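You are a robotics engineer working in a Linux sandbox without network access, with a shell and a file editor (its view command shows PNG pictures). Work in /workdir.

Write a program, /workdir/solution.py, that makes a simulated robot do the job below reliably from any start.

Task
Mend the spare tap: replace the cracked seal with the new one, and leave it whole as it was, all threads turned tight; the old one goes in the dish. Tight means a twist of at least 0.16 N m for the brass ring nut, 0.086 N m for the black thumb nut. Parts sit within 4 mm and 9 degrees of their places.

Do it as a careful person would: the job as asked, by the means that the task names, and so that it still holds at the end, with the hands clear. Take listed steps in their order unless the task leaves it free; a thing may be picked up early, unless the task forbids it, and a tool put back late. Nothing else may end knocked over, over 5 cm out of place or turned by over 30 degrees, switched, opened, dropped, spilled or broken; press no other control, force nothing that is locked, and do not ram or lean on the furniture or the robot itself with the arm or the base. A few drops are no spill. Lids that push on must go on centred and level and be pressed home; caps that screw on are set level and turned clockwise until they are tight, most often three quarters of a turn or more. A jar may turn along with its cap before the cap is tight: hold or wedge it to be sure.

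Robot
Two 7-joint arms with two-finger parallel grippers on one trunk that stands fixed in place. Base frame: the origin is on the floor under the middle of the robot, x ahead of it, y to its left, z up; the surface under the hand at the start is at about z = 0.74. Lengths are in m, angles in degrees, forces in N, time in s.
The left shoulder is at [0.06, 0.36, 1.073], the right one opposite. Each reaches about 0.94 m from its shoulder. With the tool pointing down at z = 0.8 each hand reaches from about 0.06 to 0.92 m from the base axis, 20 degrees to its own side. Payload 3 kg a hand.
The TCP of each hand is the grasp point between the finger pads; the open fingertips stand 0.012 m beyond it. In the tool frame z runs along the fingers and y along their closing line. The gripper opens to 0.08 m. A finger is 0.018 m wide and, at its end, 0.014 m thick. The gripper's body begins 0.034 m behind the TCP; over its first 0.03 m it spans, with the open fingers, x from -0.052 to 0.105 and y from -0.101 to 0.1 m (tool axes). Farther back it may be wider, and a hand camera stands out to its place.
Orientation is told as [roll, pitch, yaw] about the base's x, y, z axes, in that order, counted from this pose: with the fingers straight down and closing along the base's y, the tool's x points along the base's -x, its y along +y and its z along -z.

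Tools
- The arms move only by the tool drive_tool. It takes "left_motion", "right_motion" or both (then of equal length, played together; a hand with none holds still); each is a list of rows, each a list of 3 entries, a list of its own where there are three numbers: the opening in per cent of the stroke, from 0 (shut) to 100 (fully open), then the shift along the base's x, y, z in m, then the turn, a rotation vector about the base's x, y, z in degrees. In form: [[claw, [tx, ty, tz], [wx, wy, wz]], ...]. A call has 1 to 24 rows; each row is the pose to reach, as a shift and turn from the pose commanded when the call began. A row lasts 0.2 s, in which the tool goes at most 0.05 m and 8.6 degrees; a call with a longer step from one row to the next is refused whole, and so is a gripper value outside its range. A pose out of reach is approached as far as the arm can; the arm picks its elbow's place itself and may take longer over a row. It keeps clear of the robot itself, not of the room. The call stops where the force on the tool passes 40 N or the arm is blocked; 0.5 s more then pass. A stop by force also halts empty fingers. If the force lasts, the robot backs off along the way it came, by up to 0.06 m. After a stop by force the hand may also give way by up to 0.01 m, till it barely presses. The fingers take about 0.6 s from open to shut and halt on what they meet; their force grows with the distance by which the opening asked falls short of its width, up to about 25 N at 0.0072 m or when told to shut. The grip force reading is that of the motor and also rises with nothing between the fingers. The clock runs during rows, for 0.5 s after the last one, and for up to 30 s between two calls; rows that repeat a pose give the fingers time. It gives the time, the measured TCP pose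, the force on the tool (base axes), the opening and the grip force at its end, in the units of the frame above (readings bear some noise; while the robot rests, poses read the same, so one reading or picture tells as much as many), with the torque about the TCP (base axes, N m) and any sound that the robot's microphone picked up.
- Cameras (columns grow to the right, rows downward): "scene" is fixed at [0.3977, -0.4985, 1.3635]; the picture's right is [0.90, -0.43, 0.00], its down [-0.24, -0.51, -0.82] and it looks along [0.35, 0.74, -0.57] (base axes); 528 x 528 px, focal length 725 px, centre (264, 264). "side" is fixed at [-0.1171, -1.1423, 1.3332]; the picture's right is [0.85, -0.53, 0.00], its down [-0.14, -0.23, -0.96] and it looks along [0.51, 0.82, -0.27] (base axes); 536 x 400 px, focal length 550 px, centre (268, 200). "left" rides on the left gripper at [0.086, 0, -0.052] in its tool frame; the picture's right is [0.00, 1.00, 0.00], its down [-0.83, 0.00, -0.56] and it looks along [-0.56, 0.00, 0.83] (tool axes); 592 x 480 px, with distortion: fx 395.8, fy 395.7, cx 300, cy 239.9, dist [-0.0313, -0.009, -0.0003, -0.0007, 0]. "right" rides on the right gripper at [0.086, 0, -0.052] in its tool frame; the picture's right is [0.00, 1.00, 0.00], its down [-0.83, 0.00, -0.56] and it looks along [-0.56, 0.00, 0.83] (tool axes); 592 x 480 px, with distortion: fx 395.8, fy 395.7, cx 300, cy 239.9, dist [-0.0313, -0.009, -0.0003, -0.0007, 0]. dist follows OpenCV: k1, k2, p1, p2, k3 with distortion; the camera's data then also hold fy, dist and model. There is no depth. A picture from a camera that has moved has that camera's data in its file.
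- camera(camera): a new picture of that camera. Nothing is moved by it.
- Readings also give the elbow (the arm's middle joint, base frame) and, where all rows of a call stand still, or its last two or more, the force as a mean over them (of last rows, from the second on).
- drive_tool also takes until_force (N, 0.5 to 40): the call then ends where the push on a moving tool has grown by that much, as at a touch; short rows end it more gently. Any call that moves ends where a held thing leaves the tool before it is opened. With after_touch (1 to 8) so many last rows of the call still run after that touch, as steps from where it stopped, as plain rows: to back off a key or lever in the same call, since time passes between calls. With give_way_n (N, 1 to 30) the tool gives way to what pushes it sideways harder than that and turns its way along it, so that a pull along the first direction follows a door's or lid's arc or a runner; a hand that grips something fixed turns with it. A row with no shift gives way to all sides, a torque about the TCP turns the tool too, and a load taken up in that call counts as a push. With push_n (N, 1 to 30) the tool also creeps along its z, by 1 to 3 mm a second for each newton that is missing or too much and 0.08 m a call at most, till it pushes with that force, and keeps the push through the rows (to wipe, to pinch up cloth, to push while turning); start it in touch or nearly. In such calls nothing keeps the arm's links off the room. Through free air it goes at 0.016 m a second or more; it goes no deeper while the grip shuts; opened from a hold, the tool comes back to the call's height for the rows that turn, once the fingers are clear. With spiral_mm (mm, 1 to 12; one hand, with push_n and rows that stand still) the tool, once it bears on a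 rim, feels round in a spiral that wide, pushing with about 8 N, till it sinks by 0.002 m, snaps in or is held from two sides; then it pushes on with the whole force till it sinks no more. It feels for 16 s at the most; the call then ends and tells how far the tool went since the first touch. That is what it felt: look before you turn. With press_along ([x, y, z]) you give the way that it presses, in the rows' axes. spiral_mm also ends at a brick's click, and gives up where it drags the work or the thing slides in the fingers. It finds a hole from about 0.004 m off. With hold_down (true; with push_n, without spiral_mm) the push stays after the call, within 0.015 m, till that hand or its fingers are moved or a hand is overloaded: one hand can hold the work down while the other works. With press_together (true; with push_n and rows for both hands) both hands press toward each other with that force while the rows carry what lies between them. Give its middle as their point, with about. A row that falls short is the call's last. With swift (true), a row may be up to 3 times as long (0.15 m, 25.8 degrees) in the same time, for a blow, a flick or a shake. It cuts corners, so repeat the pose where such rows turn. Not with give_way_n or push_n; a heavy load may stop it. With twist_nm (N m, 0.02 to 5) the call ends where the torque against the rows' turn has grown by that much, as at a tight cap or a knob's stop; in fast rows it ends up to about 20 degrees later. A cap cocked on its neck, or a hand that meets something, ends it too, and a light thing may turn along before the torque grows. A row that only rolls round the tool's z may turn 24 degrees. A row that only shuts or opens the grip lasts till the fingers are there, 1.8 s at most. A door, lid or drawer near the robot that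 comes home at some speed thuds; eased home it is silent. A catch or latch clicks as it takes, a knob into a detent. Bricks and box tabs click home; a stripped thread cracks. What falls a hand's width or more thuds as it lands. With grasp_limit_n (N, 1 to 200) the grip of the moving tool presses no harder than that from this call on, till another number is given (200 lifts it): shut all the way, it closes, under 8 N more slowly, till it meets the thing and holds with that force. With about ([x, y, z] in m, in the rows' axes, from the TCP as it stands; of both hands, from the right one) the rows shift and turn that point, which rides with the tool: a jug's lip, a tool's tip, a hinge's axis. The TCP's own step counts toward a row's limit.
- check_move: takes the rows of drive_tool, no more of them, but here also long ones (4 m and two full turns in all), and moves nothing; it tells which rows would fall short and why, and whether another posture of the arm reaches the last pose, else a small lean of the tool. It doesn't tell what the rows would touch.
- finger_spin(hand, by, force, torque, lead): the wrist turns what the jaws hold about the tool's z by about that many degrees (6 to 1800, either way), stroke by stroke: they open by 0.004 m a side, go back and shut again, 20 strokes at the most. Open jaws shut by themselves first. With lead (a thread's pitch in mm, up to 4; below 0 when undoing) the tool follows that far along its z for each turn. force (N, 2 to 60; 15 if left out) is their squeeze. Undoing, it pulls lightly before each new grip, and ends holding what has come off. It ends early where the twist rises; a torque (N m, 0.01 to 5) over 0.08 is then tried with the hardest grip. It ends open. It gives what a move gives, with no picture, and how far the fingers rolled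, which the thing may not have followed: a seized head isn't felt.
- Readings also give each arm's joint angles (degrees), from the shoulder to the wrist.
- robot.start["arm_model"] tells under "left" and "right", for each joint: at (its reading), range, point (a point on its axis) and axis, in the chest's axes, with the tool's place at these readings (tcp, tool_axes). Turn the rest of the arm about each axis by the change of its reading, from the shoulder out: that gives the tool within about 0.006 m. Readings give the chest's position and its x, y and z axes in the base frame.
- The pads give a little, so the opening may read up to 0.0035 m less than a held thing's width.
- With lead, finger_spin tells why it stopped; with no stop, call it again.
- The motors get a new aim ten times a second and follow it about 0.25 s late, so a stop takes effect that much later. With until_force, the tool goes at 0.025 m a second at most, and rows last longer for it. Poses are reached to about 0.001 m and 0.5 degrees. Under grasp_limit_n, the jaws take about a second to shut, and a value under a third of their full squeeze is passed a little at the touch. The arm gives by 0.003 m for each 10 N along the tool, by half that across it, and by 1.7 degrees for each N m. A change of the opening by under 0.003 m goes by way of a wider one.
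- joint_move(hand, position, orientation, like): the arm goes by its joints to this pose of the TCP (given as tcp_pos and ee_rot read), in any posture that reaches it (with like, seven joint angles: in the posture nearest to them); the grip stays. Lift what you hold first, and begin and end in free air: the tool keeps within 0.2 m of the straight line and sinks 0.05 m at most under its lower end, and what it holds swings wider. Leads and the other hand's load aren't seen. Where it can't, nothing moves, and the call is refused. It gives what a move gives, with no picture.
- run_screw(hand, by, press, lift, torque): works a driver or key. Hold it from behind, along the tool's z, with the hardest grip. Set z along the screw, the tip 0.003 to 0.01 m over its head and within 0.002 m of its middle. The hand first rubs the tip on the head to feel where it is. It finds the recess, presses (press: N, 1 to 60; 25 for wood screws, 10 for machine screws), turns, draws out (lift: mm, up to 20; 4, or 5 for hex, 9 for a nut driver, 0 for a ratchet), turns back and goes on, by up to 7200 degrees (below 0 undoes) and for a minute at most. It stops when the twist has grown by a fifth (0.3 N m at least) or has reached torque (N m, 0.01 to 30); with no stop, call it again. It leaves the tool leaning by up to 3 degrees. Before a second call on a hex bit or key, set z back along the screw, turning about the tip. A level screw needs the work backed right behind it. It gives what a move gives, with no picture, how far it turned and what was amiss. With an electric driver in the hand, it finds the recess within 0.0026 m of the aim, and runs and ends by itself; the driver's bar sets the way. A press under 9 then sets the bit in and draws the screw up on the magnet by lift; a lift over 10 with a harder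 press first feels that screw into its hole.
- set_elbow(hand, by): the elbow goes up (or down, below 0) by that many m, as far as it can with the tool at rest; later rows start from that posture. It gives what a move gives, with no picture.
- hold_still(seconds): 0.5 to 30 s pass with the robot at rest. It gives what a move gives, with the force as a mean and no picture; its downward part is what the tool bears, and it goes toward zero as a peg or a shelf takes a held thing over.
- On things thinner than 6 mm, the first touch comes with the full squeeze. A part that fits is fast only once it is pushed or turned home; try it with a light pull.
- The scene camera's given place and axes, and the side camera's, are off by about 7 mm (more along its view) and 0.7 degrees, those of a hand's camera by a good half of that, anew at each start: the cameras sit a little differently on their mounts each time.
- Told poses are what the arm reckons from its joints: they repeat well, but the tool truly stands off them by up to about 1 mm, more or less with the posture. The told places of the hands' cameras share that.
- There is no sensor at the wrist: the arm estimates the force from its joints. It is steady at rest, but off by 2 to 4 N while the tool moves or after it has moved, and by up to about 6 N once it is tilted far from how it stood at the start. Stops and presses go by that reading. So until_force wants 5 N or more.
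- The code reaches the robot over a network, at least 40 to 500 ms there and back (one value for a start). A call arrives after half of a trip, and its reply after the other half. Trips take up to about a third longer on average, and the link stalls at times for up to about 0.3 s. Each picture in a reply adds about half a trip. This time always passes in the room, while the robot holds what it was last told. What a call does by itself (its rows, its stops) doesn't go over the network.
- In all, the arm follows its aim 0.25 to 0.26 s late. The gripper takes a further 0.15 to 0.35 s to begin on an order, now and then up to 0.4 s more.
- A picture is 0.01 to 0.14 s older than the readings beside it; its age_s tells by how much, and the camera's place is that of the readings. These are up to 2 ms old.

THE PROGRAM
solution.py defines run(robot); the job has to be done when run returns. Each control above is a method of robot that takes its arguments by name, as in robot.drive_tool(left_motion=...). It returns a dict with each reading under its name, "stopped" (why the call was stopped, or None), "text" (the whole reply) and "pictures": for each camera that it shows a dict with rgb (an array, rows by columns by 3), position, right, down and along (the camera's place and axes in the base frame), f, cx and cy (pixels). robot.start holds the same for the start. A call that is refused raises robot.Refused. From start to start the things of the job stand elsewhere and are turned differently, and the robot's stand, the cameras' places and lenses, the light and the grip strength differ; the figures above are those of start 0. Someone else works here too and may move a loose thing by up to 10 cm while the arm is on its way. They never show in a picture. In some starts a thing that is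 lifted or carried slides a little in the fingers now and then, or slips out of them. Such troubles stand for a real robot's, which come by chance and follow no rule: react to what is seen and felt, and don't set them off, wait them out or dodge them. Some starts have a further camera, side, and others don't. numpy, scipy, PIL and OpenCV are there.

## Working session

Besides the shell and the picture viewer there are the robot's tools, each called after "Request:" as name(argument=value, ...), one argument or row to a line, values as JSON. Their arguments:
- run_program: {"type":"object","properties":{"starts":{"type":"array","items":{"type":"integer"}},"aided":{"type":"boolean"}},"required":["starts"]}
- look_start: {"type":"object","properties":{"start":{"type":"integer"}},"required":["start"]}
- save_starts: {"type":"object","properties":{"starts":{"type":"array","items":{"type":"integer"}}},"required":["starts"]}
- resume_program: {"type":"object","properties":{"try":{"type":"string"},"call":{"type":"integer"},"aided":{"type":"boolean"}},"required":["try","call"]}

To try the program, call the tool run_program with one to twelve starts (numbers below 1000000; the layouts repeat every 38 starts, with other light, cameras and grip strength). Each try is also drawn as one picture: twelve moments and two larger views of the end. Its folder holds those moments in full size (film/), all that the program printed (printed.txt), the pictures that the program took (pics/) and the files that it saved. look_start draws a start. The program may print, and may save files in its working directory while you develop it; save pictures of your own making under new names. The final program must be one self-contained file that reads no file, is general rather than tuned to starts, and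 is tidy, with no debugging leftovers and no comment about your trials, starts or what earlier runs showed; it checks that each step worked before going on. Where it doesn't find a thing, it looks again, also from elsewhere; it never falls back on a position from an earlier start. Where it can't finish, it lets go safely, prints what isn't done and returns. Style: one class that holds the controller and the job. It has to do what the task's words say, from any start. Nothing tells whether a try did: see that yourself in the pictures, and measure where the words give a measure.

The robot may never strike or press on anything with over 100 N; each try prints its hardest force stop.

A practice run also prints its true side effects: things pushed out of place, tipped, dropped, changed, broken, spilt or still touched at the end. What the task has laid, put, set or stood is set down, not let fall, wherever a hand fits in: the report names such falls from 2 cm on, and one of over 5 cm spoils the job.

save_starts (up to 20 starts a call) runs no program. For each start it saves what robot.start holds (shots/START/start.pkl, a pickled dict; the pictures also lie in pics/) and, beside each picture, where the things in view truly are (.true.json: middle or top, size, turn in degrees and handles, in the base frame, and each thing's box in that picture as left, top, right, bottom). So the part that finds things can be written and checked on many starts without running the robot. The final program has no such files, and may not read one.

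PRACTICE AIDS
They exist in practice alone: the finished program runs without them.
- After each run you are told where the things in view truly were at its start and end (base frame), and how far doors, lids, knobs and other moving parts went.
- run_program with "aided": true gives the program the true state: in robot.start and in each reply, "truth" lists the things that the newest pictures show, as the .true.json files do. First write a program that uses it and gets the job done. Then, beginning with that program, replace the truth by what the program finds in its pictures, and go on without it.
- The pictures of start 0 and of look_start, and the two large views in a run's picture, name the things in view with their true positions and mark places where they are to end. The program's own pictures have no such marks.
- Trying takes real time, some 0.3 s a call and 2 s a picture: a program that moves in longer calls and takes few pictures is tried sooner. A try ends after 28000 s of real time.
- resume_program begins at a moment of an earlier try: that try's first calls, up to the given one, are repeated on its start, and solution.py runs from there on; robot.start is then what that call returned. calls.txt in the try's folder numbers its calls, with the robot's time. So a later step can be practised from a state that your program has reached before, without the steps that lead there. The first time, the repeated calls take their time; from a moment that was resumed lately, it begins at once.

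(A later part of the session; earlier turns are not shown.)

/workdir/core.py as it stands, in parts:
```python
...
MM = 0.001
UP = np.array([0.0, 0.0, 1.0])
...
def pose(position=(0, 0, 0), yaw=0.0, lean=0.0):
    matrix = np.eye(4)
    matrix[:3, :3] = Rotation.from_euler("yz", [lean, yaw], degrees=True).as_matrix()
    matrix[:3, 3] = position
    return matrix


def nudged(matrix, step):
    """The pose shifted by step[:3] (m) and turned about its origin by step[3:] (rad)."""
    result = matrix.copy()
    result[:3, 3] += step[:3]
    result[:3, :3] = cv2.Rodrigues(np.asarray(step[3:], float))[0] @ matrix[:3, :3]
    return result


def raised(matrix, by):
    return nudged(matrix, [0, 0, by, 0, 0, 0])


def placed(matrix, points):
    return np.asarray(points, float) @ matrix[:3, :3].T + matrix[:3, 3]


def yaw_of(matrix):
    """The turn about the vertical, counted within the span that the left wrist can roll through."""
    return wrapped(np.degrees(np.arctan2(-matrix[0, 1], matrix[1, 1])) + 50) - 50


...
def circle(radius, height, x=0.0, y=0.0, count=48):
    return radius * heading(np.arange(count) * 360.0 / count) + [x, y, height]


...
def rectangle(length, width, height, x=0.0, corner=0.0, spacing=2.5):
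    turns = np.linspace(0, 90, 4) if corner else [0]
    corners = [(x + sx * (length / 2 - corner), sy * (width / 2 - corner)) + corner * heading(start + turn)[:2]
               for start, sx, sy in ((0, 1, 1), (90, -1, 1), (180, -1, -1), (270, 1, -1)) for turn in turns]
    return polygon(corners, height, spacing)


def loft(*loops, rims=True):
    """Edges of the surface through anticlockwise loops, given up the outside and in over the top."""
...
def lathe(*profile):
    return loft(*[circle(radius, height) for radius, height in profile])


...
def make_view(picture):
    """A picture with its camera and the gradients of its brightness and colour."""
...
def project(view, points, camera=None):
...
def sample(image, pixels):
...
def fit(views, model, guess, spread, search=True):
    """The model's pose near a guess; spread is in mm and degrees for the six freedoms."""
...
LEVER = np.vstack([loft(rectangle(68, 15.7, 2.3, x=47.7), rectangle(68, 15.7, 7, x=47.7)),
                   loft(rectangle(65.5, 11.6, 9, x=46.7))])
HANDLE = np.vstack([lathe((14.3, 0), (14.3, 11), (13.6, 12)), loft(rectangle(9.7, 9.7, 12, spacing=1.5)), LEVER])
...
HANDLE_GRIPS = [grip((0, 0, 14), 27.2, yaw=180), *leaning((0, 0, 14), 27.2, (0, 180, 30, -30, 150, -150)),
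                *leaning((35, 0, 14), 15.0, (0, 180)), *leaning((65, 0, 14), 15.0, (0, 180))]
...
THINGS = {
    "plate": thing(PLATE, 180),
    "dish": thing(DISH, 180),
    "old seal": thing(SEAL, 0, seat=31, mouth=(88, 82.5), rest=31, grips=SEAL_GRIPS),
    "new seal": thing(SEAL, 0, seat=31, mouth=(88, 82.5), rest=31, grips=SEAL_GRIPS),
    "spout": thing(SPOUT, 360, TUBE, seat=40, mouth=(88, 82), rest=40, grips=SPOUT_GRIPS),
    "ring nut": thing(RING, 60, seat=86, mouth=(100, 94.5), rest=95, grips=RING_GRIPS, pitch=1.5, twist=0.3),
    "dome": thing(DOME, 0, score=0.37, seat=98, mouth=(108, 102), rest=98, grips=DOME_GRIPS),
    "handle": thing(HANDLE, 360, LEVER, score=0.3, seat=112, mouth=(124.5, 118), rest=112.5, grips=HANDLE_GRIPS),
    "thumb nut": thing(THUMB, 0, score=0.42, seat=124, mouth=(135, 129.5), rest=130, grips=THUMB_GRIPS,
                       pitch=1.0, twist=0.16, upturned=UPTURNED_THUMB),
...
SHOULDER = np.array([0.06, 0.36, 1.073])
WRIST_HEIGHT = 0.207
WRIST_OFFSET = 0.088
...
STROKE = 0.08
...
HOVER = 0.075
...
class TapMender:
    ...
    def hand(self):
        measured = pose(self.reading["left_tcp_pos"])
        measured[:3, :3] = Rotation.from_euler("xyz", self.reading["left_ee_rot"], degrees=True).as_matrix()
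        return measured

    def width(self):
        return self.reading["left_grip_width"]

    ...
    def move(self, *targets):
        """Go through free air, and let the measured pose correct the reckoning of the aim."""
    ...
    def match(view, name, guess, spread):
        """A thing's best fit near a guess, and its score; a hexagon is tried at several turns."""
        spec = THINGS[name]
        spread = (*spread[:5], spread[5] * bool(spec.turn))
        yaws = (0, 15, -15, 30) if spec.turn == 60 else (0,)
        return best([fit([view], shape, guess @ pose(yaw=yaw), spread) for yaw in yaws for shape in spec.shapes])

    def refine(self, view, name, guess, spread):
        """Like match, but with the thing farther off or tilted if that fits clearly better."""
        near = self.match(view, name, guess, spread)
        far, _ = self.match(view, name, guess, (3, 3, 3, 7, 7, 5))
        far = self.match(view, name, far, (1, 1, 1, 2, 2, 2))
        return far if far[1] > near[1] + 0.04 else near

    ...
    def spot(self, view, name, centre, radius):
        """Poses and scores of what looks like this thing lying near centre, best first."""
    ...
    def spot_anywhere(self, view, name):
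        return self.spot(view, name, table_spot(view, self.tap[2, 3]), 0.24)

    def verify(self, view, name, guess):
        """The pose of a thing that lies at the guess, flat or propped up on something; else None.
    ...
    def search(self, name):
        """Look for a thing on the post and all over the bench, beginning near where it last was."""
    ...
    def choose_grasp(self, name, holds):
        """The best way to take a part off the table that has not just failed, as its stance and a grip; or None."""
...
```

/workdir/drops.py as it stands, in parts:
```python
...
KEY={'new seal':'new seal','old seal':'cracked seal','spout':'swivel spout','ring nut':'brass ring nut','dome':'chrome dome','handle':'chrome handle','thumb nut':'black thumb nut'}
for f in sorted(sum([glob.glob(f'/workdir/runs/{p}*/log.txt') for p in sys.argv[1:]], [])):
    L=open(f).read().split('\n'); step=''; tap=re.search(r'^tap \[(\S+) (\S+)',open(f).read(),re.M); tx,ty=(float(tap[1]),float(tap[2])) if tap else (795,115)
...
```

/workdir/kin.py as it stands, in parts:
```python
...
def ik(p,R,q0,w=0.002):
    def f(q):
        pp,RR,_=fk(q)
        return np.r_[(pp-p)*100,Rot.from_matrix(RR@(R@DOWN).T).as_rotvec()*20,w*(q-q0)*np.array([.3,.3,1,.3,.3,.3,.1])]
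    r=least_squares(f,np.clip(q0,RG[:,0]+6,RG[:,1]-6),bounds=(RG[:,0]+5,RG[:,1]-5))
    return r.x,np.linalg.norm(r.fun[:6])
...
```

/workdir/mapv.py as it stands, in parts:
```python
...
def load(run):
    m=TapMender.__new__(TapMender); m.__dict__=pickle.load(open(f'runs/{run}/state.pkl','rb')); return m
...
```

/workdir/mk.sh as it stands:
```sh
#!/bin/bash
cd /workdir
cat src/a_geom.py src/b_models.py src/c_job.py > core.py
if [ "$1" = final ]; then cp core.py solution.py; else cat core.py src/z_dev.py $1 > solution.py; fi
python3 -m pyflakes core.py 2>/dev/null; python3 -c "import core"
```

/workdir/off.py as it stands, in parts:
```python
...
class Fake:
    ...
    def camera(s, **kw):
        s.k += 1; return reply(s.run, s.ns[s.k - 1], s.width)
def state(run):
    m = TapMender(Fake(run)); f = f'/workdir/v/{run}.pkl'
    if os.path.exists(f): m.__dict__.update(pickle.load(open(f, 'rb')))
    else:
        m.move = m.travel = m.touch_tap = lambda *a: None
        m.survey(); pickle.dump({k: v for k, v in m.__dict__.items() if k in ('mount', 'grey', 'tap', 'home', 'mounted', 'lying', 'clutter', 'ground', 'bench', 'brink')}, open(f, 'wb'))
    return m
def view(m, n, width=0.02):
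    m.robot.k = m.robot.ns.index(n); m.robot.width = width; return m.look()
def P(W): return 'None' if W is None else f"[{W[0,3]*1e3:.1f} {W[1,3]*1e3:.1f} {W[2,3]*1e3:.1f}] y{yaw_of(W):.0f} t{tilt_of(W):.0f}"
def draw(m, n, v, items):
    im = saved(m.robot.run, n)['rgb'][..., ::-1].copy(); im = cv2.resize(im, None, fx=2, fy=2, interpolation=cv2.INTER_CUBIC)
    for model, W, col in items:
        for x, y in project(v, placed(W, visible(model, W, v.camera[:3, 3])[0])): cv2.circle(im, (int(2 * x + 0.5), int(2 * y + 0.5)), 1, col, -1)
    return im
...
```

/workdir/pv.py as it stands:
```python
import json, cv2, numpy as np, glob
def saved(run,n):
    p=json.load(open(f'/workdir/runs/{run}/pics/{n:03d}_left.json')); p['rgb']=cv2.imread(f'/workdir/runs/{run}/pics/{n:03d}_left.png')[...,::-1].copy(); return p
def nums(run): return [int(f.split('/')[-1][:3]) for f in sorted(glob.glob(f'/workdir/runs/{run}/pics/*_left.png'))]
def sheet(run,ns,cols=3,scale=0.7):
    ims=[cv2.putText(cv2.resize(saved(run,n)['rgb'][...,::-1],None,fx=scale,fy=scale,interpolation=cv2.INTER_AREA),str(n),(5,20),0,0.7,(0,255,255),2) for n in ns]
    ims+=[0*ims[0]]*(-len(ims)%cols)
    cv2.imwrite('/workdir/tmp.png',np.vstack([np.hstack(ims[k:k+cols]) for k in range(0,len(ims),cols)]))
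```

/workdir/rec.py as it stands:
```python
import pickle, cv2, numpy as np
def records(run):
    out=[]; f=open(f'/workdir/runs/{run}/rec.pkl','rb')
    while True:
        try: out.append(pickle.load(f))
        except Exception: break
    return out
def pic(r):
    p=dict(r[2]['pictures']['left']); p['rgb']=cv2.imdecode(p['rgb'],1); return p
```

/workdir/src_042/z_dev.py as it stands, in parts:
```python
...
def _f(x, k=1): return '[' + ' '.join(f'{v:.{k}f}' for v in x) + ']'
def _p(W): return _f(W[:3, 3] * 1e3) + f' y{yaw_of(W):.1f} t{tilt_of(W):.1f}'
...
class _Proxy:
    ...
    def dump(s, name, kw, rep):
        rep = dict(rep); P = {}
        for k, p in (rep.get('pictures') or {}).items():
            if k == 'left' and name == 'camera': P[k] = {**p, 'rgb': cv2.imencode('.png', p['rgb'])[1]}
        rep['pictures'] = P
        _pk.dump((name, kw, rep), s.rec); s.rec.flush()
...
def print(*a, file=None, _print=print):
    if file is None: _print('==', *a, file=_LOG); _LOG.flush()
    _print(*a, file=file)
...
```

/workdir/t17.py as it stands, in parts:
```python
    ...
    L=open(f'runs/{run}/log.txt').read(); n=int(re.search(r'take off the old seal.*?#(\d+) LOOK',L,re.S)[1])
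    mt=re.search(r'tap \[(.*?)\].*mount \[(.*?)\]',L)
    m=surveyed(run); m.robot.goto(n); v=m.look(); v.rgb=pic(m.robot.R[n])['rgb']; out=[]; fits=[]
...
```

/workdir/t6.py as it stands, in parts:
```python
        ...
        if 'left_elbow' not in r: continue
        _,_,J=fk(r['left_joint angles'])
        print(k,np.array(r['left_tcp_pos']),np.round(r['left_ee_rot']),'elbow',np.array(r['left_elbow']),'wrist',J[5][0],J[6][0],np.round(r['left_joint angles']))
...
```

```bash
cd /workdir; cat > u1.py <<'EOF'
from off import *
import kin
from rec import records
np.set_printoptions(precision=0,suppress=True,linewidth=150)
print(kin.RG.tolist())
R=records('043_start328')
for n in (137,139,140): print(n,R[n][2]['left_joint angles'])
q0=np.array(R[140][2]['left_joint angles'])
m=state('042_start328'); m.mounted={}
m.lying.update({'spout':pose((0.625,0.014,0.74),-99),'ring nut':pose((0.804,0.265,0.74),0),'dome':pose((0.794,0.435,0.74)),'thumb nut':pose((0.754,0.395,0.74)),'handle':pose((0.664,0.404,0.74),180)})
G=THINGS['new seal'].grips
for k in range(8):
    c=m.choose_grasp('new seal',G)
    if c is None: break
    H=c[0]@c[1].hand; m.missed.append(H)
    out=[]
    for dz in (0,0.075,0.18):
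        q,e=kin.ik(H[:3,3]+dz*UP,H[:3,:3],q0); out.append(f'{q} {e:.2f}')
    print([g is c[1] for g in G].index(True),P(H),Rotation.from_matrix(H[:3,:3]).as_euler('ZYX',degrees=True)[1].round(),*out)
EOF
python3 u1.py
```

```text
[[-164.0, 164.0], [-99.0, 99.0], [-164.0, 164.0], [6.0, 174.0], [-164.0, 164.0], [-33.0, 179.0], [-209.0, 119.0]]
137 [7.8, 69.8, 39.0, 59.1, -20.7, 49.3, -56.7]
139 [10.1, 76.3, 37.4, 54.1, -20.9, 47.2, -58.4]
140 [11.1, 78.9, 37.0, 51.6, -20.9, 46.8, -59.2]
5 [742.5 -80.7 756.2] y-90 t22 -22.0 [ 11.  78.  37.  53. -21.  46. -59.] 0.00 [  8.  69.  37.  60. -19.  49. -57.] 0.00 [  8.  59.  38.  61. -15.  56. -56.] 0.00
5 [740.8 -81.1 756.2] y-60 t22 -22.0 [  9.  74.  35.  65. -36.  32. -17.] 0.00 [  7.  65.  36.  71. -32.  36. -17.] 0.00 [  6.  54.  37.  73. -25.  43. -18.] 0.00
10 [762.7 -76.2 756.2] y-75 t15 -15.0 [ 16.  84.  36.  39. -29.  53. -40.] 0.00 [ 13.  73.  36.  49. -28.  55. -38.] 0.00 [ 12.  64.  37.  50. -24.  63. -38.] 0.00
13 [749.4 -63.2 756.2] y-210 t30 30.0 [   6.   72.   33.   70.  -68.   23. -141.] 0.00 [   5.   63.   35.   77.  -61.   25. -144.] 0.00 [   4.   51.   36.   82.  -49.   30. -151.] 0.00
14 [759.5 -70.4 756.2] y-60 t22 -22.0 [  9.  76.  36.  59. -34.  35. -20.] 0.00 [  7.  67.  36.  66. -31.  38. -20.] 0.00 [  6.  56.  37.  68. -25.  45. -21.] 0.00
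15 [722.6 -75.2 756.2] y-105 t22 -22.0 [  9.  77.  37.  55. -18.  51. -74.] 0.00 [  8.  68.  38.  61. -16.  54. -73.] 0.00 [  7.  58.  38.  62. -12.  61. -72.] 0.00
```

```bash
cd /workdir; cat > src/y_diag.py <<'EOF'


def run(robot):
    m = TapMender(robot); m.tap = pose((0.7936, 0.1139, 0.74)); m.claw = 100 * m.width() / STROKE
    def show(tag):
        r = m.reading
        print(tag, f"{r['time']:.1f}", _p(m.hand()), 'rot', _f(r['left_ee_rot']), 'J', _f(r['left_joint angles'], 0), 'E', _f(r['left_elbow'], 2), 'F', _f(r['left_contact_force'], 0), r['stopped'])
    def step(tag, f):
        try: f()
        except RuntimeError as e:
            print('   ERR', e); print('   ', m.reading['text'][:260].replace('\n', ' | '))
        show(tag)
    show('start'); print(m.reading['text'][:300].replace('\n', ' | '))
    step('up', lambda: m.move(raised(m.aim, HOVER)))
    m.claw = 62.5
    H = pose((0.7627, -0.0768, 0.7565), -75, -22)
    step('hover2', lambda: m.move(raised(H, 0.11), raised(H, HOVER)))
    m.claw = 20
    step('down2', lambda: m.move(raised(H, 0.02)))
    for H in (pose((0.7627, -0.0762, 0.756), -75, -15), pose((0.7494, -0.0632, 0.756), -210, 30), pose((0.7595, -0.0704, 0.756), -60, -22)):
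        step('back', m.back_off)
        step('hover', lambda: m.move(raised(H, 0.18), raised(H, HOVER + 0.02)))
    robot.camera(camera='scene')
EOF
./mk.sh src/y_diag.py
cat > u2.py <<'EOF'
from off import *
import time
m=state('042_start325'); m.mounted={'old seal':m.home['old seal']}
for n in (119,121,124,126,129,132,135):
    v=view(m,n); print(n,[(P(w),round(s,2)) for w,s in m.spot_anywhere(v,'spout')[:3]],flush=True)
for n in (141,148,257,267,269):
    v=view(m,n,0.02 if n<200 else 0.05); F=m.spot(v,'spout',np.array([0.77,0.28,0.74]),0.12)
    print(n,[(P(w),round(s,2)) for w,s in F[:3]],[P(m.verify(v,'spout',w)) for w,s in F[:2]],flush=True)
    if F: print('   ',[(P(w),round(s,2)) for w,s in (m.match(v,'spout',pose([*F[0][0][:2,3],0.744],yaw_of(F[0][0])),(3,3,0.7,0,0,4)),m.refine(v,'spout',F[0][0],(2,2,2,3,3,3)))])
m=state('042_start322')
for n in (76,78,80,83,85,87,90,92,94,97,99,101,103,106,108,112,114,117,119,121,124,126,128,131,133,135,137,139):
    v=view(m,n); print(n,P(m.hand()),[(P(w),round(s,2)) for w,s in m.spot_anywhere(v,'handle')[:2]],flush=True)
EOF
nohup python3 u2.py > o1.txt 2>&1 &
```

```text
(no output)
```

Request:
resume_program(
  try="042_start328",
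  call=140,
)

```text
start 328: the program ran to its end; ended at 680 s after 13 calls; force stops 1, the hardest at 49 N; side effects: none; picture: runs/044_start328/film.png
truly, at the start (base frame, m): new seal middle [0.744, -0.083, 0.744], turned -39.0 degrees; swivel spout middle [0.759, 0.063, 0.814], turned -125.0 degrees; chrome handle middle [0.761, 0.115, 0.858], turned -90.0 degrees; brass ring nut middle [0.795, 0.115, 0.832], turned -90.0 degrees; chrome dome middle [0.795, 0.115, 0.845], turned -90.0 degrees; black thumb nut middle [0.795, 0.115, 0.871], turned -90.0 degrees; cracked seal middle [0.795, 0.115, 0.775], turned -90.0 degrees; dish inside top [0.644, 0.169, 0.744], turned 62.0 degrees; short siphon middle [0.76, -0.17, 0.827], turned -90.0 degrees; air valve middle [0.64, -0.19, 0.756], turned -90.0 degrees; pump chamber middle [0.725, -0.27, 0.764], turned -90.0 degrees; neck gasket middle [0.635, -0.285, 0.747], turned -90.0 degrees; wooden valve holder middle [0.64, -0.19, 0.748], turned -90.0 degrees; small pump flask middle [0.76, -0.423, 0.817], turned -90.0 degrees; wooden siphon holder middle [0.76, -0.17, 0.77], turned -90.0 degrees; dish middle [0.644, 0.169, 0.751], turned 62.0 degrees
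truly, at the end (base frame, m): new seal middle [0.744, -0.083, 0.744], turned -39.0 degrees; swivel spout middle [0.704, -0.003, 0.774], turned -93.0 degrees; chrome handle middle [0.63, 0.404, 0.746], turned -90.0 degrees; brass ring nut middle [0.804, 0.265, 0.746], turned -30.0 degrees; chrome dome middle [0.794, 0.435, 0.746], turned -90.0 degrees; black thumb nut middle [0.754, 0.395, 0.747], turned -36.0 degrees; cracked seal middle [0.646, 0.169, 0.748], turned 59.0 degrees; dish inside top [0.644, 0.169, 0.744], turned 62.0 degrees; short siphon middle [0.76, -0.17, 0.827], turned -90.0 degrees; wooden siphon holder middle [0.76, -0.17, 0.77], turned -90.0 degrees; air valve middle [0.64, -0.19, 0.756], turned -90.0 degrees; wooden valve holder middle [0.64, -0.19, 0.748], turned -90.0 degrees; pump chamber middle [0.725, -0.27, 0.764], turned -90.0 degrees; flask leaflet middle [0.957, -0.245, 0.883], turned -90.0 degrees; neck gasket middle [0.635, -0.285, 0.747], turned -90.0 degrees; dish middle [0.644, 0.169, 0.751], turned 62.0 degrees
truly, parts that move: door lever turns from 0 (shut) to 40 (open) degrees: -0 at the start, -0 to -0 on the way, -0 at the end
start 654.7 [746.3 -83.6 807.8] y-90.1 t22.4 rot [-1.2 -22.4 -89.6] J [12 73 34 54 -15 50 -60] E [0.37 0.25 1.10] F [0 -2 -1] None
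time: 654.7 | left_tcp_pos: [0.7463, -0.0836, 0.8078] | left_ee_rot: [-1.2, -22.4, -89.6] | left_contact_force: [0.2, -2.0, -1.1] | left_mean force: [0.26, -1.99, -1.14] | left_wrist_torque: [0.14, -0.05, 0.08] | left_grip_width: 0.077 | left_gripper_force: 0.1 | left_joint angles: [11.6, 72.7, 34.3, 53.8, -14.8, 5
up 656.0 [746.5 -83.4 882.8] y-90.1 t22.4 rot [-1.2 -22.4 -89.6] J [10 65 36 57 -14 54 -58] E [0.36 0.26 1.15] F [-1 -2 -0] None
hover2 657.4 [762.4 -77.0 831.5] y-74.8 t22.1 rot [0.0 -22.1 -74.8] J [12 68 30 59 -14 43 -44] E [0.36 0.25 1.13] F [-0 -2 -2] None
down2 658.6 [763.4 -75.7 779.1] y-74.8 t22.1 rot [-0.2 -22.1 -74.7] J [14 74 29 54 -14 42 -46] E [0.36 0.24 1.09] F [0 -0 3] None
back 666.9 [762.9 -76.7 937.6] y-75.1 t22.1 rot [0.2 -22.1 -75.2] J [11 58 31 61 -12 51 -43] E [0.35 0.26 1.18] F [-2 -1 -1] None
hover 668.5 [761.8 -77.2 847.7] y-75.1 t15.3 rot [0.2 -15.3 -75.2] J [17 68 26 52 -15 53 -42] E [0.36 0.23 1.12] F [-1 -1 -2] None
back 674.1 [761.5 -77.2 941.1] y-75.1 t15.4 rot [0.3 -15.4 -75.2] J [16 60 27 52 -14 60 -41] E [0.35 0.24 1.17] F [-0 -1 -3] None
   ERR the hand did not get there: out of reach
    time: 675.4 | left_tcp_pos: [0.7589, -0.0751, 0.9397] | left_ee_rot: [0.2, -10.2, -90.6] | left_contact_force: [-0.2, -1.7, -1.6] | left_wrist_torque: [0.17, -0.06, 0.14] | left_grip_width: 0.04 | left_gripper_force: 0.2 | left_joint angles: [23.3, 72.3, 25.7, 25.8, -16.0, 
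hover 675.4 [758.9 -75.1 939.7] y-90.6 t10.2 rot [0.2 -10.2 -90.6] J [23 72 26 26 -16 79 -58] E [0.34 0.20 1.10] F [-0 -2 -2] None
back 677.4 [759.0 -74.7 940.9] y-90.5 t10.1 rot [0.2 -10.1 -90.5] J [23 71 26 28 -16 78 -57] E [0.34 0.20 1.10] F [0 -2 -2] None
hover 679.9 [759.2 -70.2 851.2] y-59.9 t21.7 rot [-0.2 -21.7 -59.8] J [15 60 24 68 -13 37 -27] E [0.35 0.25 1.16] F [0 -1 -2] None
```

```bash
cd /workdir; cat o1.txt
```

```text
119 [('[769.3 294.3 740.3] y-158 t0', np.float64(0.31))]
121 [('[766.2 289.5 739.8] y-158 t0', np.float64(0.33))]
124 [('[770.2 290.2 740.1] y-159 t0', np.float64(0.33))]
126 [('[766.0 290.5 740.2] y-157 t0', np.float64(0.32))]
129 [('[763.0 298.5 740.0] y-156 t0', np.float64(0.39))]
132 [('[769.8 293.6 740.2] y-158 t0', np.float64(0.29))]
135 [('[769.9 300.1 739.9] y-153 t0', np.float64(0.27))]
141 [('[769.1 294.7 740.3] y-158 t0', np.float64(0.29))] ['None']
    [('[765.9 294.0 744.3] y-158 t0', np.float64(0.31)), ('[768.8 292.7 747.4] y-157 t5', np.float64(0.47))]
148 [('[769.4 293.5 740.3] y-158 t0', np.float64(0.3))] ['None']
    [('[766.6 294.1 743.9] y-158 t0', np.float64(0.31)), ('[768.4 292.6 748.3] y-157 t5', np.float64(0.47))]
257 [('[769.8 293.8 739.9] y-158 t0', np.float64(0.3))] ['None']
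    [('[766.6 293.9 744.0] y-158 t0', np.float64(0.31)), ('[769.7 292.5 746.7] y-157 t5', np.float64(0.45))]
267 [('[770.4 293.3 740.1] y-159 t0', np.float64(0.31))] ['[770.1 293.4 744.0] y-159 t0']
    [('[770.1 293.4 744.6] y-159 t0', np.float64(0.33)), ('[769.5 292.9 746.9] y-157 t5', np.float64(0.47))]
269 [('[762.4 295.7 739.5] y-157 t0', np.float64(0.3))] ['[763.8 294.3 744.0] y-157 t0']
    [('[763.8 294.3 745.5] y-157 t0', np.float64(0.4)), ('[764.1 294.0 746.0] y-157 t0', np.float64(0.41))]
76 [795.7 163.9 921.6] y0 t0 []
78 [604.8 254.1 1031.8] y0 t0 [('[803.9 208.4 755.2] y-138 t0', np.float64(0.3)), ('[833.8 323.5 740.4] y77 t0', np.float64(0.3))]
80 [624.7 63.3 1001.5] y-0 t0 [('[801.9 -156.1 740.0] y-40 t0', np.float64(0.26)), ('[790.5 53.0 740.2] y61 t0', np.float64(0.25))]
83 [704.8 384.1 992.0] y-90 t0 [('[860.4 231.8 740.3] y-180 t0', np.float64(0.29)), ('[749.5 231.9 740.0] y-0 t0', np.float64(0.26))]
85 [705.2 163.8 991.7] y-180 t1 []
87 [705.2 94.1 992.1] y-90 t1 [('[788.9 -80.4 740.2] y-88 t0', np.float64(0.3)), ('[808.6 -82.3 740.2] y-180 t0', np.float64(0.26))]
90 [745.0 423.6 991.6] y-0 t0 [('[845.7 387.1 740.5] y-102 t0', np.float64(0.3)), ('[846.7 181.6 756.0] y88 t0', np.float64(0.27))]
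92 [624.6 443.4 1001.3] y-0 t0 [('[751.9 338.9 740.4] y77 t0', np.float64(0.34)), ('[768.1 409.8 740.2] y-102 t0', np.float64(0.34))]
94 [794.8 163.7 921.7] y-0 t0 []
97 [736.1 357.7 911.6] y-0 t0 []
99 [743.4 389.0 912.2] y2 t0 []
101 [769.0 198.5 911.6] y-13 t0 [('[807.2 212.4 739.9] y-135 t0', np.float64(0.26)), ('[887.1 26.1 740.3] y-37 t0', np.float64(0.23))]
103 [817.9 342.3 911.8] y-1 t0 [('[828.1 317.5 740.4] y76 t0', np.float64(0.23))]
106 [820.9 366.1 912.2] y1 t0 [('[844.1 389.7 740.3] y-101 t0', np.float64(0.23))]
108 [820.1 234.0 911.4] y-9 t0 [('[795.2 210.9 755.5] y-134 t0', np.float64(0.26)), ('[799.7 209.4 740.1] y-133 t0', np.float64(0.26))]
112 [794.6 163.6 921.8] y-0 t0 []
114 [604.6 254.0 1030.9] y-0 t0 [('[816.9 207.6 739.8] y-136 t0', np.float64(0.32)), ('[803.6 208.6 755.4] y-138 t0', np.float64(0.31))]
117 [624.2 63.4 1002.0] y-0 t0 [('[843.7 132.0 740.5] y-116 t0', np.float64(0.26)), ('[830.8 134.6 755.7] y-115 t0', np.float64(0.25))]
119 [704.5 384.1 992.1] y-90 t0 [('[750.1 231.7 739.9] y-1 t0', np.float64(0.26)), ('[844.9 387.1 740.3] y-102 t0', np.float64(0.25))]
121 [705.8 163.7 991.9] y-180 t0 [('[712.9 48.8 740.0] y51 t0', np.float64(0.25))]
124 [704.9 93.8 991.3] y-90 t0 [('[711.3 -83.8 739.8] y1 t0', np.float64(0.26)), ('[808.0 -81.8 740.3] y-180 t0', np.float64(0.26))]
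126 [745.0 423.5 991.6] y0 t0 [('[846.7 182.0 755.9] y87 t0', np.float64(0.29)), ('[845.4 386.9 740.7] y-102 t0', np.float64(0.28))]
128 [624.3 444.1 1001.8] y0 t0 [('[752.0 336.9 740.3] y77 t0', np.float64(0.33)), ('[792.6 212.6 755.4] y-134 t0', np.float64(0.32))]
131 [794.3 163.4 922.2] y0 t0 []
133 [736.1 355.5 911.8] y-1 t0 [('[792.4 212.8 755.8] y-131 t0', np.float64(0.31)), ('[803.9 200.0 740.4] y-135 t0', np.float64(0.24))]
135 [782.2 197.0 912.2] y-12 t0 [('[804.4 213.3 740.1] y-133 t0', np.float64(0.27)), ('[887.7 22.6 740.0] y-37 t0', np.float64(0.26))]
137 [758.1 202.1 911.5] y-13 t0 [('[808.4 212.1 739.9] y-133 t0', np.float64(0.29)), ('[798.0 212.2 755.4] y-135 t0', np.float64(0.27))]
139 [768.8 199.0 911.6] y-13 t0 [('[797.9 211.6 755.4] y-135 t0', np.float64(0.3)), ('[807.3 212.0 739.9] y-135 t0', np.float64(0.27))]
```

```bash
cd /workdir; cat > u3.py <<'EOF'
from off import *
import kin, glob
from rec import records
np.set_printoptions(precision=0,suppress=True,linewidth=170)
def stretch(hand):
    s = placed(np.linalg.inv(hand), SHOULDER)
    return np.hypot(np.hypot(*s[:2]) - WRIST_OFFSET, s[2] - WRIST_HEIGHT)
print('stuck', stretch(pose((0.7589,-0.0751,0.9397),-90.6,-10.2)), 'next', stretch(pose((0.7589,-0.0751,0.9397),-98,-7.5)))
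for run in ['043_start328']+[r.split('/')[-1] for r in sorted(glob.glob('runs/039_*'))[:6]]:
    R=records(run); worst=[]; prev=None
    for n,(name,kw,rep) in enumerate(R):
        H=pose(rep['left_tcp_pos']); H[:3,:3]=Rotation.from_euler('xyz',rep['left_ee_rot'],degrees=True).as_matrix()
        if 'left_motion' in kw: worst.append((max(stretch(nudged(prev,np.r_[r[1],np.radians(r[2])])) for r in kw['left_motion']),n))
        prev=H
    print(run,[(round(a,3),b) for a,b in sorted(worst)[::-1][:4]])
R=records('043_start328')
for n in (81,101,151,157): print(n,R[n][2]['left_joint angles'],R[n][2]['left_ee_rot'])
q00=np.array([0,45,5,100,0,35,0.])
for p in ((0.75,0.165,0.775),(0.70,0.30,0.757),(0.68,0.10,0.757)):
  for yaw in (-210,-190,-170,-150,-130,-110,-90,90,105,120,135):
    q=q00.copy(); q[6]=np.clip(yaw,-190,100); out=[]
    for lean,dz in ((0,0.08),(25,0.08),(50,0.08),(50,0),(70,0.07),(85,0.07)):
        H=pose(np.array(p)+dz*UP,yaw,lean); q,e=kin.ik(H[:3,3],H[:3,:3],q)
        if (lean,dz) in((50,0),(85,0.07)): out.append(f'{q} {e:.2f}')
    print(p,yaw,*out)
EOF
timeout 500 python3 u3.py
```

```text
stuck 0.7199089554006257 next 0.7279464499800719Traceback (most recent call last):
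  File "/workdir/u3.py", line 12, in <module>
    H=pose(rep['left_tcp_pos']); H[:3,:3]=Rotation.from_euler('xyz',rep['left_ee_rot'],degrees=True).as_matrix()
           ~~~^^^^^^^^^^^^^^^^
KeyError: 'left_tcp_pos'
```

```bash
cd /workdir; sed -i "s/^        H=pose(rep\['left_tcp_pos'\])/        if 'left_tcp_pos' not in rep: continue\n        H=pose(rep['left_tcp_pos'])/" u3.py; timeout 500 python3 u3.py
```

```text
stuck 0.7199089554006257 next 0.7279464499800719
043_start328 [(np.float64(0.702), 140), (np.float64(0.702), 141), (np.float64(0.698), 139), (np.float64(0.695), 142)]
039_start191 [(np.float64(0.703), 320), (np.float64(0.703), 322), (np.float64(0.701), 313), (np.float64(0.701), 315)]
039_start195 [(np.float64(0.711), 185), (np.float64(0.711), 111), (np.float64(0.71), 112), (np.float64(0.71), 186)]
039_start198 [(np.float64(0.701), 198), (np.float64(0.7), 196), (np.float64(0.691), 313), (np.float64(0.691), 407)]
039_start199 [(np.float64(0.694), 211), (np.float64(0.692), 209), (np.float64(0.692), 210), (np.float64(0.692), 281)]
039_start209 [(np.float64(0.694), 212), (np.float64(0.693), 210), (np.float64(0.693), 281), (np.float64(0.693), 211)]
039_start212 [(np.float64(0.693), 270), (np.float64(0.692), 269), (np.float64(0.691), 268), (np.float64(0.691), 154)]
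81 [26.6, 54.0, -14.0, 60.6, 13.0, 66.9, 106.9] [0.3, 0.5, 93.9]
Traceback (most recent call last):
  File "/workdir/u3.py", line 18, in <module>
    for n in (81,101,151,157): print(n,R[n][2]['left_joint angles'],R[n][2]['left_ee_rot'])
                                       ~~~~~~~^^^^^^^^^^^^^^^^^^^^^
KeyError: 'left_joint angles'
```

```bash
cd /workdir; python3 - <<'EOF'
s=open('u3.py').read()
a=s.index("for run in ['043"); b=s.index("R=records('043_start328')\nfor n")
s=s[:a]+s[b:]; s=s.replace('(81,101,151,157)','(151,157)')
open('u3.py','w').write(s)
EOF
timeout 500 python3 u3.py; cat src/y_thumb.py | head -40
```

```text
stuck 0.7199089554006257 next 0.7279464499800719
151 [-25.8, 41.6, 30.8, 109.1, 69.4, 26.5, 52.0] [-0.3, 50.2, 119.7]
157 [-4.7, 43.3, 25.8, 92.9, 58.8, 22.5, 78.5] [0.2, 49.9, 120.1]
(0.75, 0.165, 0.775) -210 [  -7.   59.   21.  106.  -14.  -28. -198.] 0.00 [ -42.   94.   57.   96.  -66.  -28. -204.] 4.89
(0.75, 0.165, 0.775) -190 [   3.   51.   11.   91. -152.   13.  -34.] 0.00 [  65.   60.  -49.  109. -159.   49.   31.] 0.00
(0.75, 0.165, 0.775) -170 [  14.   49.    2.   95. -119.   23.  -43.] 0.00 [  22.   43.    0.  109. -143.   62.  -17.] 0.00
(0.75, 0.165, 0.775) -150 [ 19.  50.   1.  95. -93.  36. -50.] 0.00 [  28.   48.   -1.  101. -116.   69.  -28.] 0.00
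(0.75, 0.165, 0.775) -130 [ 23.  53.   1.  87. -73.  51. -51.] 0.00 [ 32.  55.  -1.  87. -94.  80. -38.] 0.00
(0.75, 0.165, 0.775) -110 [ 25.  61.   2.  73. -57.  68. -51.] 0.00 [ 33.  68.  -0.  63. -77.  96. -47.] 0.00
(0.75, 0.165, 0.775) -90 [ 26.  75.   2.  46. -45.  89. -50.] 0.00 [ 45.  94. -50.  27. -22. 105. -66.] 1.95
(0.75, 0.165, 0.775) 90 [-0. 56.  9. 83. 57. 53. 54.] 0.00 [-8. 60. 11. 79. 78. 81. 42.] 0.00
(0.75, 0.165, 0.775) 105 [ 17.  52. -10.  90.  85.  51.  51.] 0.00 [  8.  53.  -8.  93. 105.  81.  36.] 0.00
(0.75, 0.165, 0.775) 120 [ 46.  60. -42.  97. 117.  59.  56.] 0.00 [ 39.  57. -40. 105. 140.  88.  40.] 0.00
(0.75, 0.165, 0.775) 135 [ 73.  94. -73. 104. 151.  71.  86.] 0.00 [ 51.  58. -45. 111. 159.  80.  42.] 0.00
(0.7, 0.3, 0.757) -210 [ -33.   60.   30.  118.  -30.  -28. -204.] 0.61 [ -63.   94.   54.  109.  -77.  -28. -204.] 3.13
(0.7, 0.3, 0.757) -190 [ -12.   50.   17.  120.   -0.  -28. -197.] 3.45 [ -64.   94.   55.  109.  -71.  -28. -204.] 9.42
(0.7, 0.3, 0.757) -170 [   3.   43.    3.  109. -148.   24.  -22.] 0.00 [   8.   37.    2.  125. -158.   69.   -8.] 0.00
(0.7, 0.3, 0.757) -150 [   7.   43.    1.  110. -117.   32.  -33.] 0.00 [  17.   40.   -0.  120. -130.   71.  -15.] 0.00
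(0.7, 0.3, 0.757) -130 [ 11.  44.   1. 107. -91.  43. -39.] 0.00 [  22.   45.   -0.  110. -105.   77.  -24.] 0.00
(0.7, 0.3, 0.757) -110 [ 14.  48.   1.  99. -70.  55. -41.] 0.00 [ 24.  53.  -0.  95. -84.  88. -32.] 0.00
(0.7, 0.3, 0.757) -90 [ 15.  54.   2.  87. -53.  69. -40.] 0.00 [ 24.  63.  -0.  74. -68. 102. -39.] 0.00
(0.7, 0.3, 0.757) 90 [-12.  51.   8.  95.  55.  57.  43.] 0.00 [-21.  58.  10.  87.  70.  89.  37.] 0.00
(0.7, 0.3, 0.757) 105 [-11.  47.   9. 102.  69.  47.  42.] 0.00 [-21.  51.  10. 100.  84.  79.  30.] 0.00
(0.7, 0.3, 0.757) 120 [ 13.  46. -17. 107.  99.  51.  39.] 0.00 [  3.  46. -15. 111. 113.  86.  26.] 0.00
(0.7, 0.3, 0.757) 135 [ 41.  54. -43. 113. 125.  58.  48.] 0.00 [ 33.  52. -40. 121. 144.  92.  33.] 0.00
(0.68, 0.1, 0.757) -210 [   1.   55.   22.  114.   -0.  -28. -204.] 2.35 [ -41.   94.   55.  103.  -68.  -28. -204.] 8.06
(0.68, 0.1, 0.757) -190 [  17.   46.    5.  102. -149.   21.  -26.] 0.00 [  36.   40.   -9.  119. -159.   64.   -2.] 0.00
(0.68, 0.1, 0.757) -170 [  23.   46.    2.  104. -117.   30.  -37.] 0.00 [  32.   42.    1.  115. -134.   69.  -17.] 0.00
(0.68, 0.1, 0.757) -150 [ 27.  47.   2. 102. -92.  42. -42.] 0.00 [  37.   47.    0.  105. -108.   75.  -26.] 0.00
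(0.68, 0.1, 0.757) -130 [ 30.  51.   2.  94. -71.  55. -44.] 0.00 [ 40.  55.   0.  90. -87.  86. -35.] 0.00
(0.68, 0.1, 0.757) -110 [ 32.  58.   2.  80. -55.  70. -43.] 0.00 [ 41.  67.   0.  68. -72. 101. -43.] 0.00
(0.68, 0.1, 0.757) -90 [ 32.  68.   3.  60. -42.  87. -40.] 0.00 [ 51.  94. -44.  27. -23. 114. -62.] 1.18
(0.68, 0.1, 0.757) 90 [ 9. 50.  6. 97. 71. 47. 45.] 0.00 [-1. 53.  8. 95. 87. 78. 32.] 0.00
(0.68, 0.1, 0.757) 105 [ 35.  50. -21. 102. 102.  52.  44.] 0.00 [ 26.  49. -20. 107. 119.  86.  30.] 0.00
(0.68, 0.1, 0.757) 120 [ 64.  62. -49. 108. 130.  61.  56.] 0.00 [ 58.  59. -47. 117. 153.  92.  40.] 0.00
(0.68, 0.1, 0.757) 135 [ 88.  94. -70. 113. 155.  66.  87.] 0.00 [ 47.  46. -30. 120. 159.  76.  27.] 0.00


class _Drop(_Proxy):
    armed = False
    def drive_tool(s, **kw):
        call = _Proxy.__getattr__(s, 'drive_tool'); m = s.m; rows = kw.get('left_motion')
        if s.armed and m.held and rows and len(rows) > 4:
            s.armed = False; k = int(s.rng.integers(1, len(rows) * 0.7))
            wide = min(100, 100 * (m.width() + 0.008) / STROKE)
            part = rows[:k] + [[wide, *r[1:]] for r in rows[k:k + 3]]
            part += [[wide, *part[-1][1:]]] * (k + 3 - len(part))
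            _l(f'>> DROP {m.held} at row {k} of {len(rows)}')
            print(f'  >> dropping the {m.held}')
            call(left_motion=part)
            rep = dict(call(left_motion=[[0, [0, 0, 0], [0, 0, 0]]]))
            rep['stopped'] = 'the held thing left the tool; the commanded pose is now the measured one'
            return rep
        return call(**kw)
def run(robot):
    p = _Drop(robot); m = p.m = TapMender(p); t = _time.time(); c = _time.process_time()
    p.rng = np.random.default_rng(int(p.start['pictures']['scene']['rgb'].sum()) % 100000)
    name = 'thumb nut'
    def nosearch(n): raise ValueError('lost')
    m.search = nosearch
    def up():
        for _ in range(3):
            m.fetch(name, THUMB_GRIPS[0])
            m.travel(m.above_post(m.work_stance(name, m.home[name], m.grasp, 60)) @ m.grasp)
            view = m.look(); m.measure_grasp(view)
            if not m.shows_bore(view): return
            print('  upside down'); m.turn_over()
        raise RuntimeError('not righted')
    m.move_right_hand_aside(); m.survey(); m.reserve_places(); m.remove(name)
    for k in range(3):
        print('cycle', k)
        up(); m.turn_over()
    _l('tap', _p(m.tap))
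```

```bash
cd /workdir; cat > u4.py <<'EOF'
from off import *
from rec import records, pic
import glob, replay, re
# held-handle views over the post: from logs (dev builds) and from run 042
data=[]
def add(tag,v,hand,mount):
    v.camera=v.told@mount
    guess=hand@np.linalg.inv(HANDLE_GRIPS[0].hand)
    W,s=max((fit([v],HANDLE,guess,sp) for sp in ((1.2,1.2,0.7,0.6,0.6,1.5),(3,3,3,5,5,4))),key=lambda r:r[1]); data.append((tag,v,W,s)); print(tag,P(W),round(s,2),flush=True)
for run in sorted(glob.glob('runs/039_*'))+sorted(glob.glob('runs/038_*'))[:6]:
    L=open(run+'/log.txt').read()
    if '== fit the handle' not in L: continue
    part=L[L.index('== fit the handle'):]; n=int(re.search(r'#(\d+) LOOK look<lower_onto_post',part).group(1))
    R=records(run[5:]); rep=[r[2] for r in R[:n] if 'left_tcp_pos' in r[2]][-1]
    H=pose(rep['left_tcp_pos']); H[:3,:3]=Rotation.from_euler('xyz',rep['left_ee_rot'],degrees=True).as_matrix()
    mt=pose(np.array([float(x) for x in re.search(r'mount \[(.*?)\]',L).group(1).split()])*MM)
    add(run[5:],make_view(pic(R[n])),H,mt)
m=state('042_start320')
for n in (286,292,298):
    v=view(m,n,0.027); v.clear[:]=1; add(f'FLIP{n}',v,m.hand(),m.mount)
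pickle.dump(data,open('v/held.pkl','wb'))
ims=[]
for tag,v,W,s in data:
    # unrolled side of the hub facing the lever: y across, z up
    g=np.array([[(14.3,y,z) for y in np.arange(-12,12,0.125)] for z in np.arange(16,2,-0.125)])*MM
    im=sample(v.colour[...,:1].copy(),project(v,placed(W,g)))
    im=np.clip(np.exp(im)-16,0,255); im=np.clip(im/np.percentile(im,90)*200,0,255).astype(np.uint8); im=cv2.cvtColor(im,cv2.COLOR_GRAY2BGR)
    for z in (12,9): cv2.line(im,(0,int((16-z)*8)),(10,int((16-z)*8)),(0,0,255))
    ims.append(cv2.putText(im,tag[-7:],(14,12),0,0.4,(0,255,255),1))
ims+=[0*ims[0]]*(-len(ims)%6)
cv2.imwrite('tmp.png',np.vstack([np.hstack(ims[k:k+6]) for k in range(0,len(ims),6)]))
EOF
timeout 550 python3 u4.py
```

```text
039_start191 [796.8 115.8 894.3] y-180 t5 0.43
039_start195 [793.3 114.9 894.6] y-181 t0 0.41
039_start198 [794.8 113.4 895.5] y-181 t0 0.42
039_start199 [795.2 113.9 895.4] y-180 t0 0.43
039_start209 [796.5 116.2 896.2] y-179 t2 0.41
039_start212 [793.7 116.7 894.9] y-180 t0 0.42
039_start215 [796.1 117.5 894.5] y-178 t1 0.45
039_start218 [797.2 112.8 894.0] y-181 t1 0.45
039_start222 [795.5 114.4 894.7] y-182 t1 0.44
039_start223 [795.0 114.0 895.2] y-181 t1 0.48
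039_start225 [794.5 113.4 895.1] y-182 t1 0.49
039_start227 [794.1 113.8 894.4] y-180 t1 0.39
038_start26 [795.4 114.9 894.6] y-179 t0 0.44
038_start27 [794.9 117.2 895.8] y-180 t1 0.39
038_start28 [795.0 115.9 894.4] y-181 t2 0.43
038_start29 [794.8 113.3 893.8] y-181 t1 0.46
038_start30 [796.3 165.6 893.8] y-180 t1 0.42
FLIP286 [744.9 437.3 814.3] y116 t5 0.14
FLIP292 [798.6 116.0 894.6] y-179 t3 0.45
FLIP298 [796.4 115.8 852.1] y-180 t0 0.44
```

View /workdir/tmp.png

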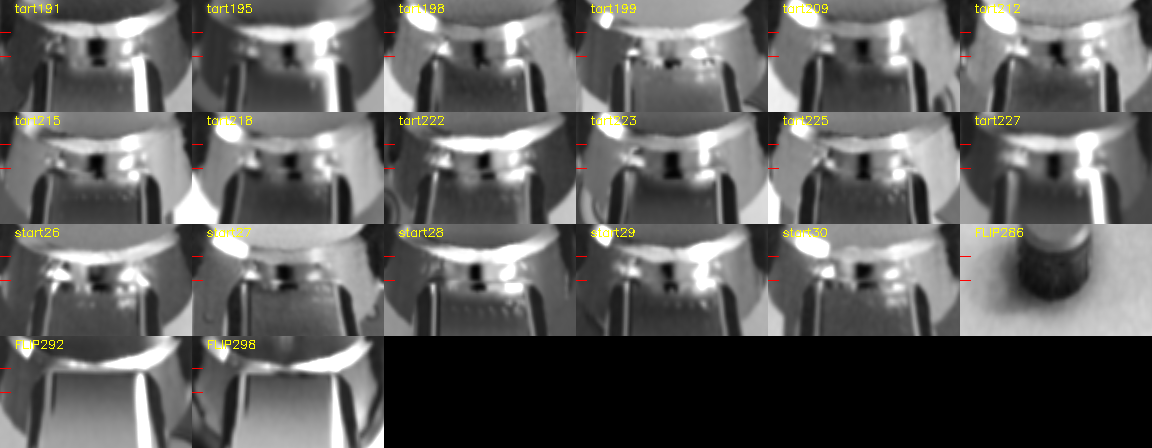

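```bash
cd /workdir; cat > u5.py <<'EOF'
from off import *
data=pickle.load(open('v/held.pkl','rb'))
band=np.array([(14.3,y,z) for y in np.arange(-4,4.1,1) for z in np.arange(6.5,10.1,0.5)])*MM
for tag,v,W,s in data:
    out=[]
    for dz in (0,-0.5,0.5):
        px=project(v,placed(W,band+[0,0,dz*MM])); g=np.linalg.norm(sample(v.slopes,px),axis=1); out.append(round(float(g.mean()),3))
    print(tag,out,round(v.faint,3))
def tumbled(model, angles, shift):
    rows = model.copy()
    rows[:, :12] = Rotation.from_euler("xy", angles, degrees=True).apply(model[:, :12].reshape(-1, 3)).reshape(-1, 12)
    rows[:, :3] += np.array(shift) * MM
    return rows
face=lathe((14.3,0),(14.3,6)); 
hub=np.vstack([tumbled(np.vstack([loft(circle(14.3,0),circle(14.3,6),rims=False),loft(circle(14.3,6)),loft(rectangle(9.7,9.7,6,spacing=1.5))]),(r,0),(0,0,14.3)) for r in (90,-90)])
lev=tumbled(loft(rectangle(68,7.3,-7.8,x=47.7),rectangle(68,7.3,7.8,x=47.7)),(0,4.5),(0,0,14.3))
EDGE=np.vstack([hub,lev])
E2=tumbled(HANDLE,(90,4.5),(0,5.5,14.3)); E3=tumbled(HANDLE,(-90,4.5),(0,-5.5,14.3))
m=state('042_start322'); G=pose((0.798,0.212,0.7555),-135); ims=[]
for n in (76,78,101,108,133,135,137,139,142):
    v=view(m,n); R=[fit([v],M,G,(3,3,0.7,0,0,4)) for M in (HANDLE,EDGE,E2,E3)]
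    print(n,[(P(w),round(float(s),2)) for w,s in R],'arm',round(float(fit([v],LEVER,R[1][0],(0.5,0.5,0.5,0,0,0.5),search=False)[1]),2),round(float(fit([v],lev,R[1][0],(0.5,0.5,0.5,0,0,0.5),search=False)[1]),2))
    if n in (76,108,139):
        im=draw(m,n,v,[(EDGE,R[1][0],(0,255,0))]); c=(project(v,placed(R[1][0],[[0.03,0,0.01]]))[0]*2).astype(int); im=np.pad(im,((200,200),(200,200),(0,0))); ims.append(im[c[1]:c[1]+400,c[0]:c[0]+400])
cv2.imwrite('tmp.png',np.hstack(ims))
EOF
timeout 550 python3 u5.py
```

```text
039_start191 [0.119, 0.109, 0.125] 0.021
039_start195 [0.111, 0.105, 0.121] 0.011
039_start198 [0.118, 0.108, 0.129] 0.017
039_start199 [0.097, 0.092, 0.101] 0.011
039_start209 [0.11, 0.099, 0.116] 0.015
039_start212 [0.108, 0.101, 0.12] 0.018
039_start215 [0.122, 0.112, 0.133] 0.01
039_start218 [0.114, 0.104, 0.13] 0.01
039_start222 [0.133, 0.121, 0.142] 0.022
039_start223 [0.138, 0.13, 0.142] 0.01
039_start225 [0.109, 0.101, 0.12] 0.012
039_start227 [0.117, 0.11, 0.126] 0.011
038_start26 [0.135, 0.125, 0.15] 0.019
038_start27 [0.109, 0.095, 0.123] 0.018
038_start28 [0.146, 0.135, 0.151] 0.011
038_start29 [0.121, 0.112, 0.127] 0.017
038_start30 [0.11, 0.098, 0.126] 0.019
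FLIP286 [0.09, 0.095, 0.078] 0.014
FLIP292 [0.033, 0.033, 0.034] 0.013
FLIP298 [0.033, 0.033, 0.038] 0.014
76 [('[798.3 206.2 755.4] y-134 t0', 0.25), ('[793.1 211.6 755.3] y-131 t0', 0.44), ('[794.4 212.8 755.4] y-132 t0', 0.45), ('[795.4 214.8 755.5] y-131 t0', 0.4)] arm 0.24 0.51
78 [('[796.9 212.5 755.4] y-136 t0', 0.34), ('[793.8 211.6 755.3] y-131 t0', 0.5), ('[793.3 211.7 755.3] y-132 t0', 0.5), ('[793.2 212.1 755.3] y-130 t0', 0.51)] arm 0.34 0.54
101 [('[796.8 213.4 755.5] y-133 t0', 0.25), ('[793.2 211.6 755.1] y-132 t0', 0.44), ('[793.1 211.5 755.2] y-132 t0', 0.43), ('[792.4 212.2 755.3] y-130 t0', 0.43)] arm 0.27 0.44
108 [('[795.4 210.7 755.3] y-134 t0', 0.26), ('[792.9 211.6 755.3] y-131 t0', 0.36), ('[792.6 211.7 755.3] y-132 t0', 0.4), ('[792.2 212.0 755.3] y-130 t0', 0.35)] arm 0.25 0.41
133 [('[793.0 212.3 755.4] y-132 t0', 0.31), ('[794.1 210.9 755.4] y-131 t0', 0.38), ('[793.6 211.3 755.2] y-133 t0', 0.49), ('[793.1 211.9 755.3] y-136 t0', 0.45)] arm 0.22 0.26
135 [('[795.6 213.4 755.5] y-131 t0', 0.24), ('[793.2 211.6 755.1] y-131 t0', 0.48), ('[793.1 211.4 755.2] y-132 t0', 0.41), ('[792.4 212.1 755.3] y-130 t0', 0.46)] arm 0.26 0.51
137 [('[797.7 212.3 755.5] y-135 t0', 0.28), ('[793.2 211.9 755.1] y-132 t0', 0.42), ('[793.2 211.7 755.1] y-132 t0', 0.44), ('[792.3 212.5 755.3] y-130 t0', 0.44)] arm 0.3 0.42
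139 [('[797.0 212.9 755.5] y-133 t0', 0.28), ('[793.3 211.5 755.1] y-132 t0', 0.45), ('[793.1 211.3 755.2] y-132 t0', 0.42), ('[792.4 212.0 755.3] y-130 t0', 0.46)] arm 0.3 0.47
142 [('[798.3 206.5 755.5] y-134 t0', 0.26), ('[792.9 211.6 755.4] y-131 t0', 0.43), ('[796.4 215.6 755.4] y-131 t0', 0.4), ('[796.0 215.9 755.5] y-131 t0', 0.37)] arm 0.25 0.5
```

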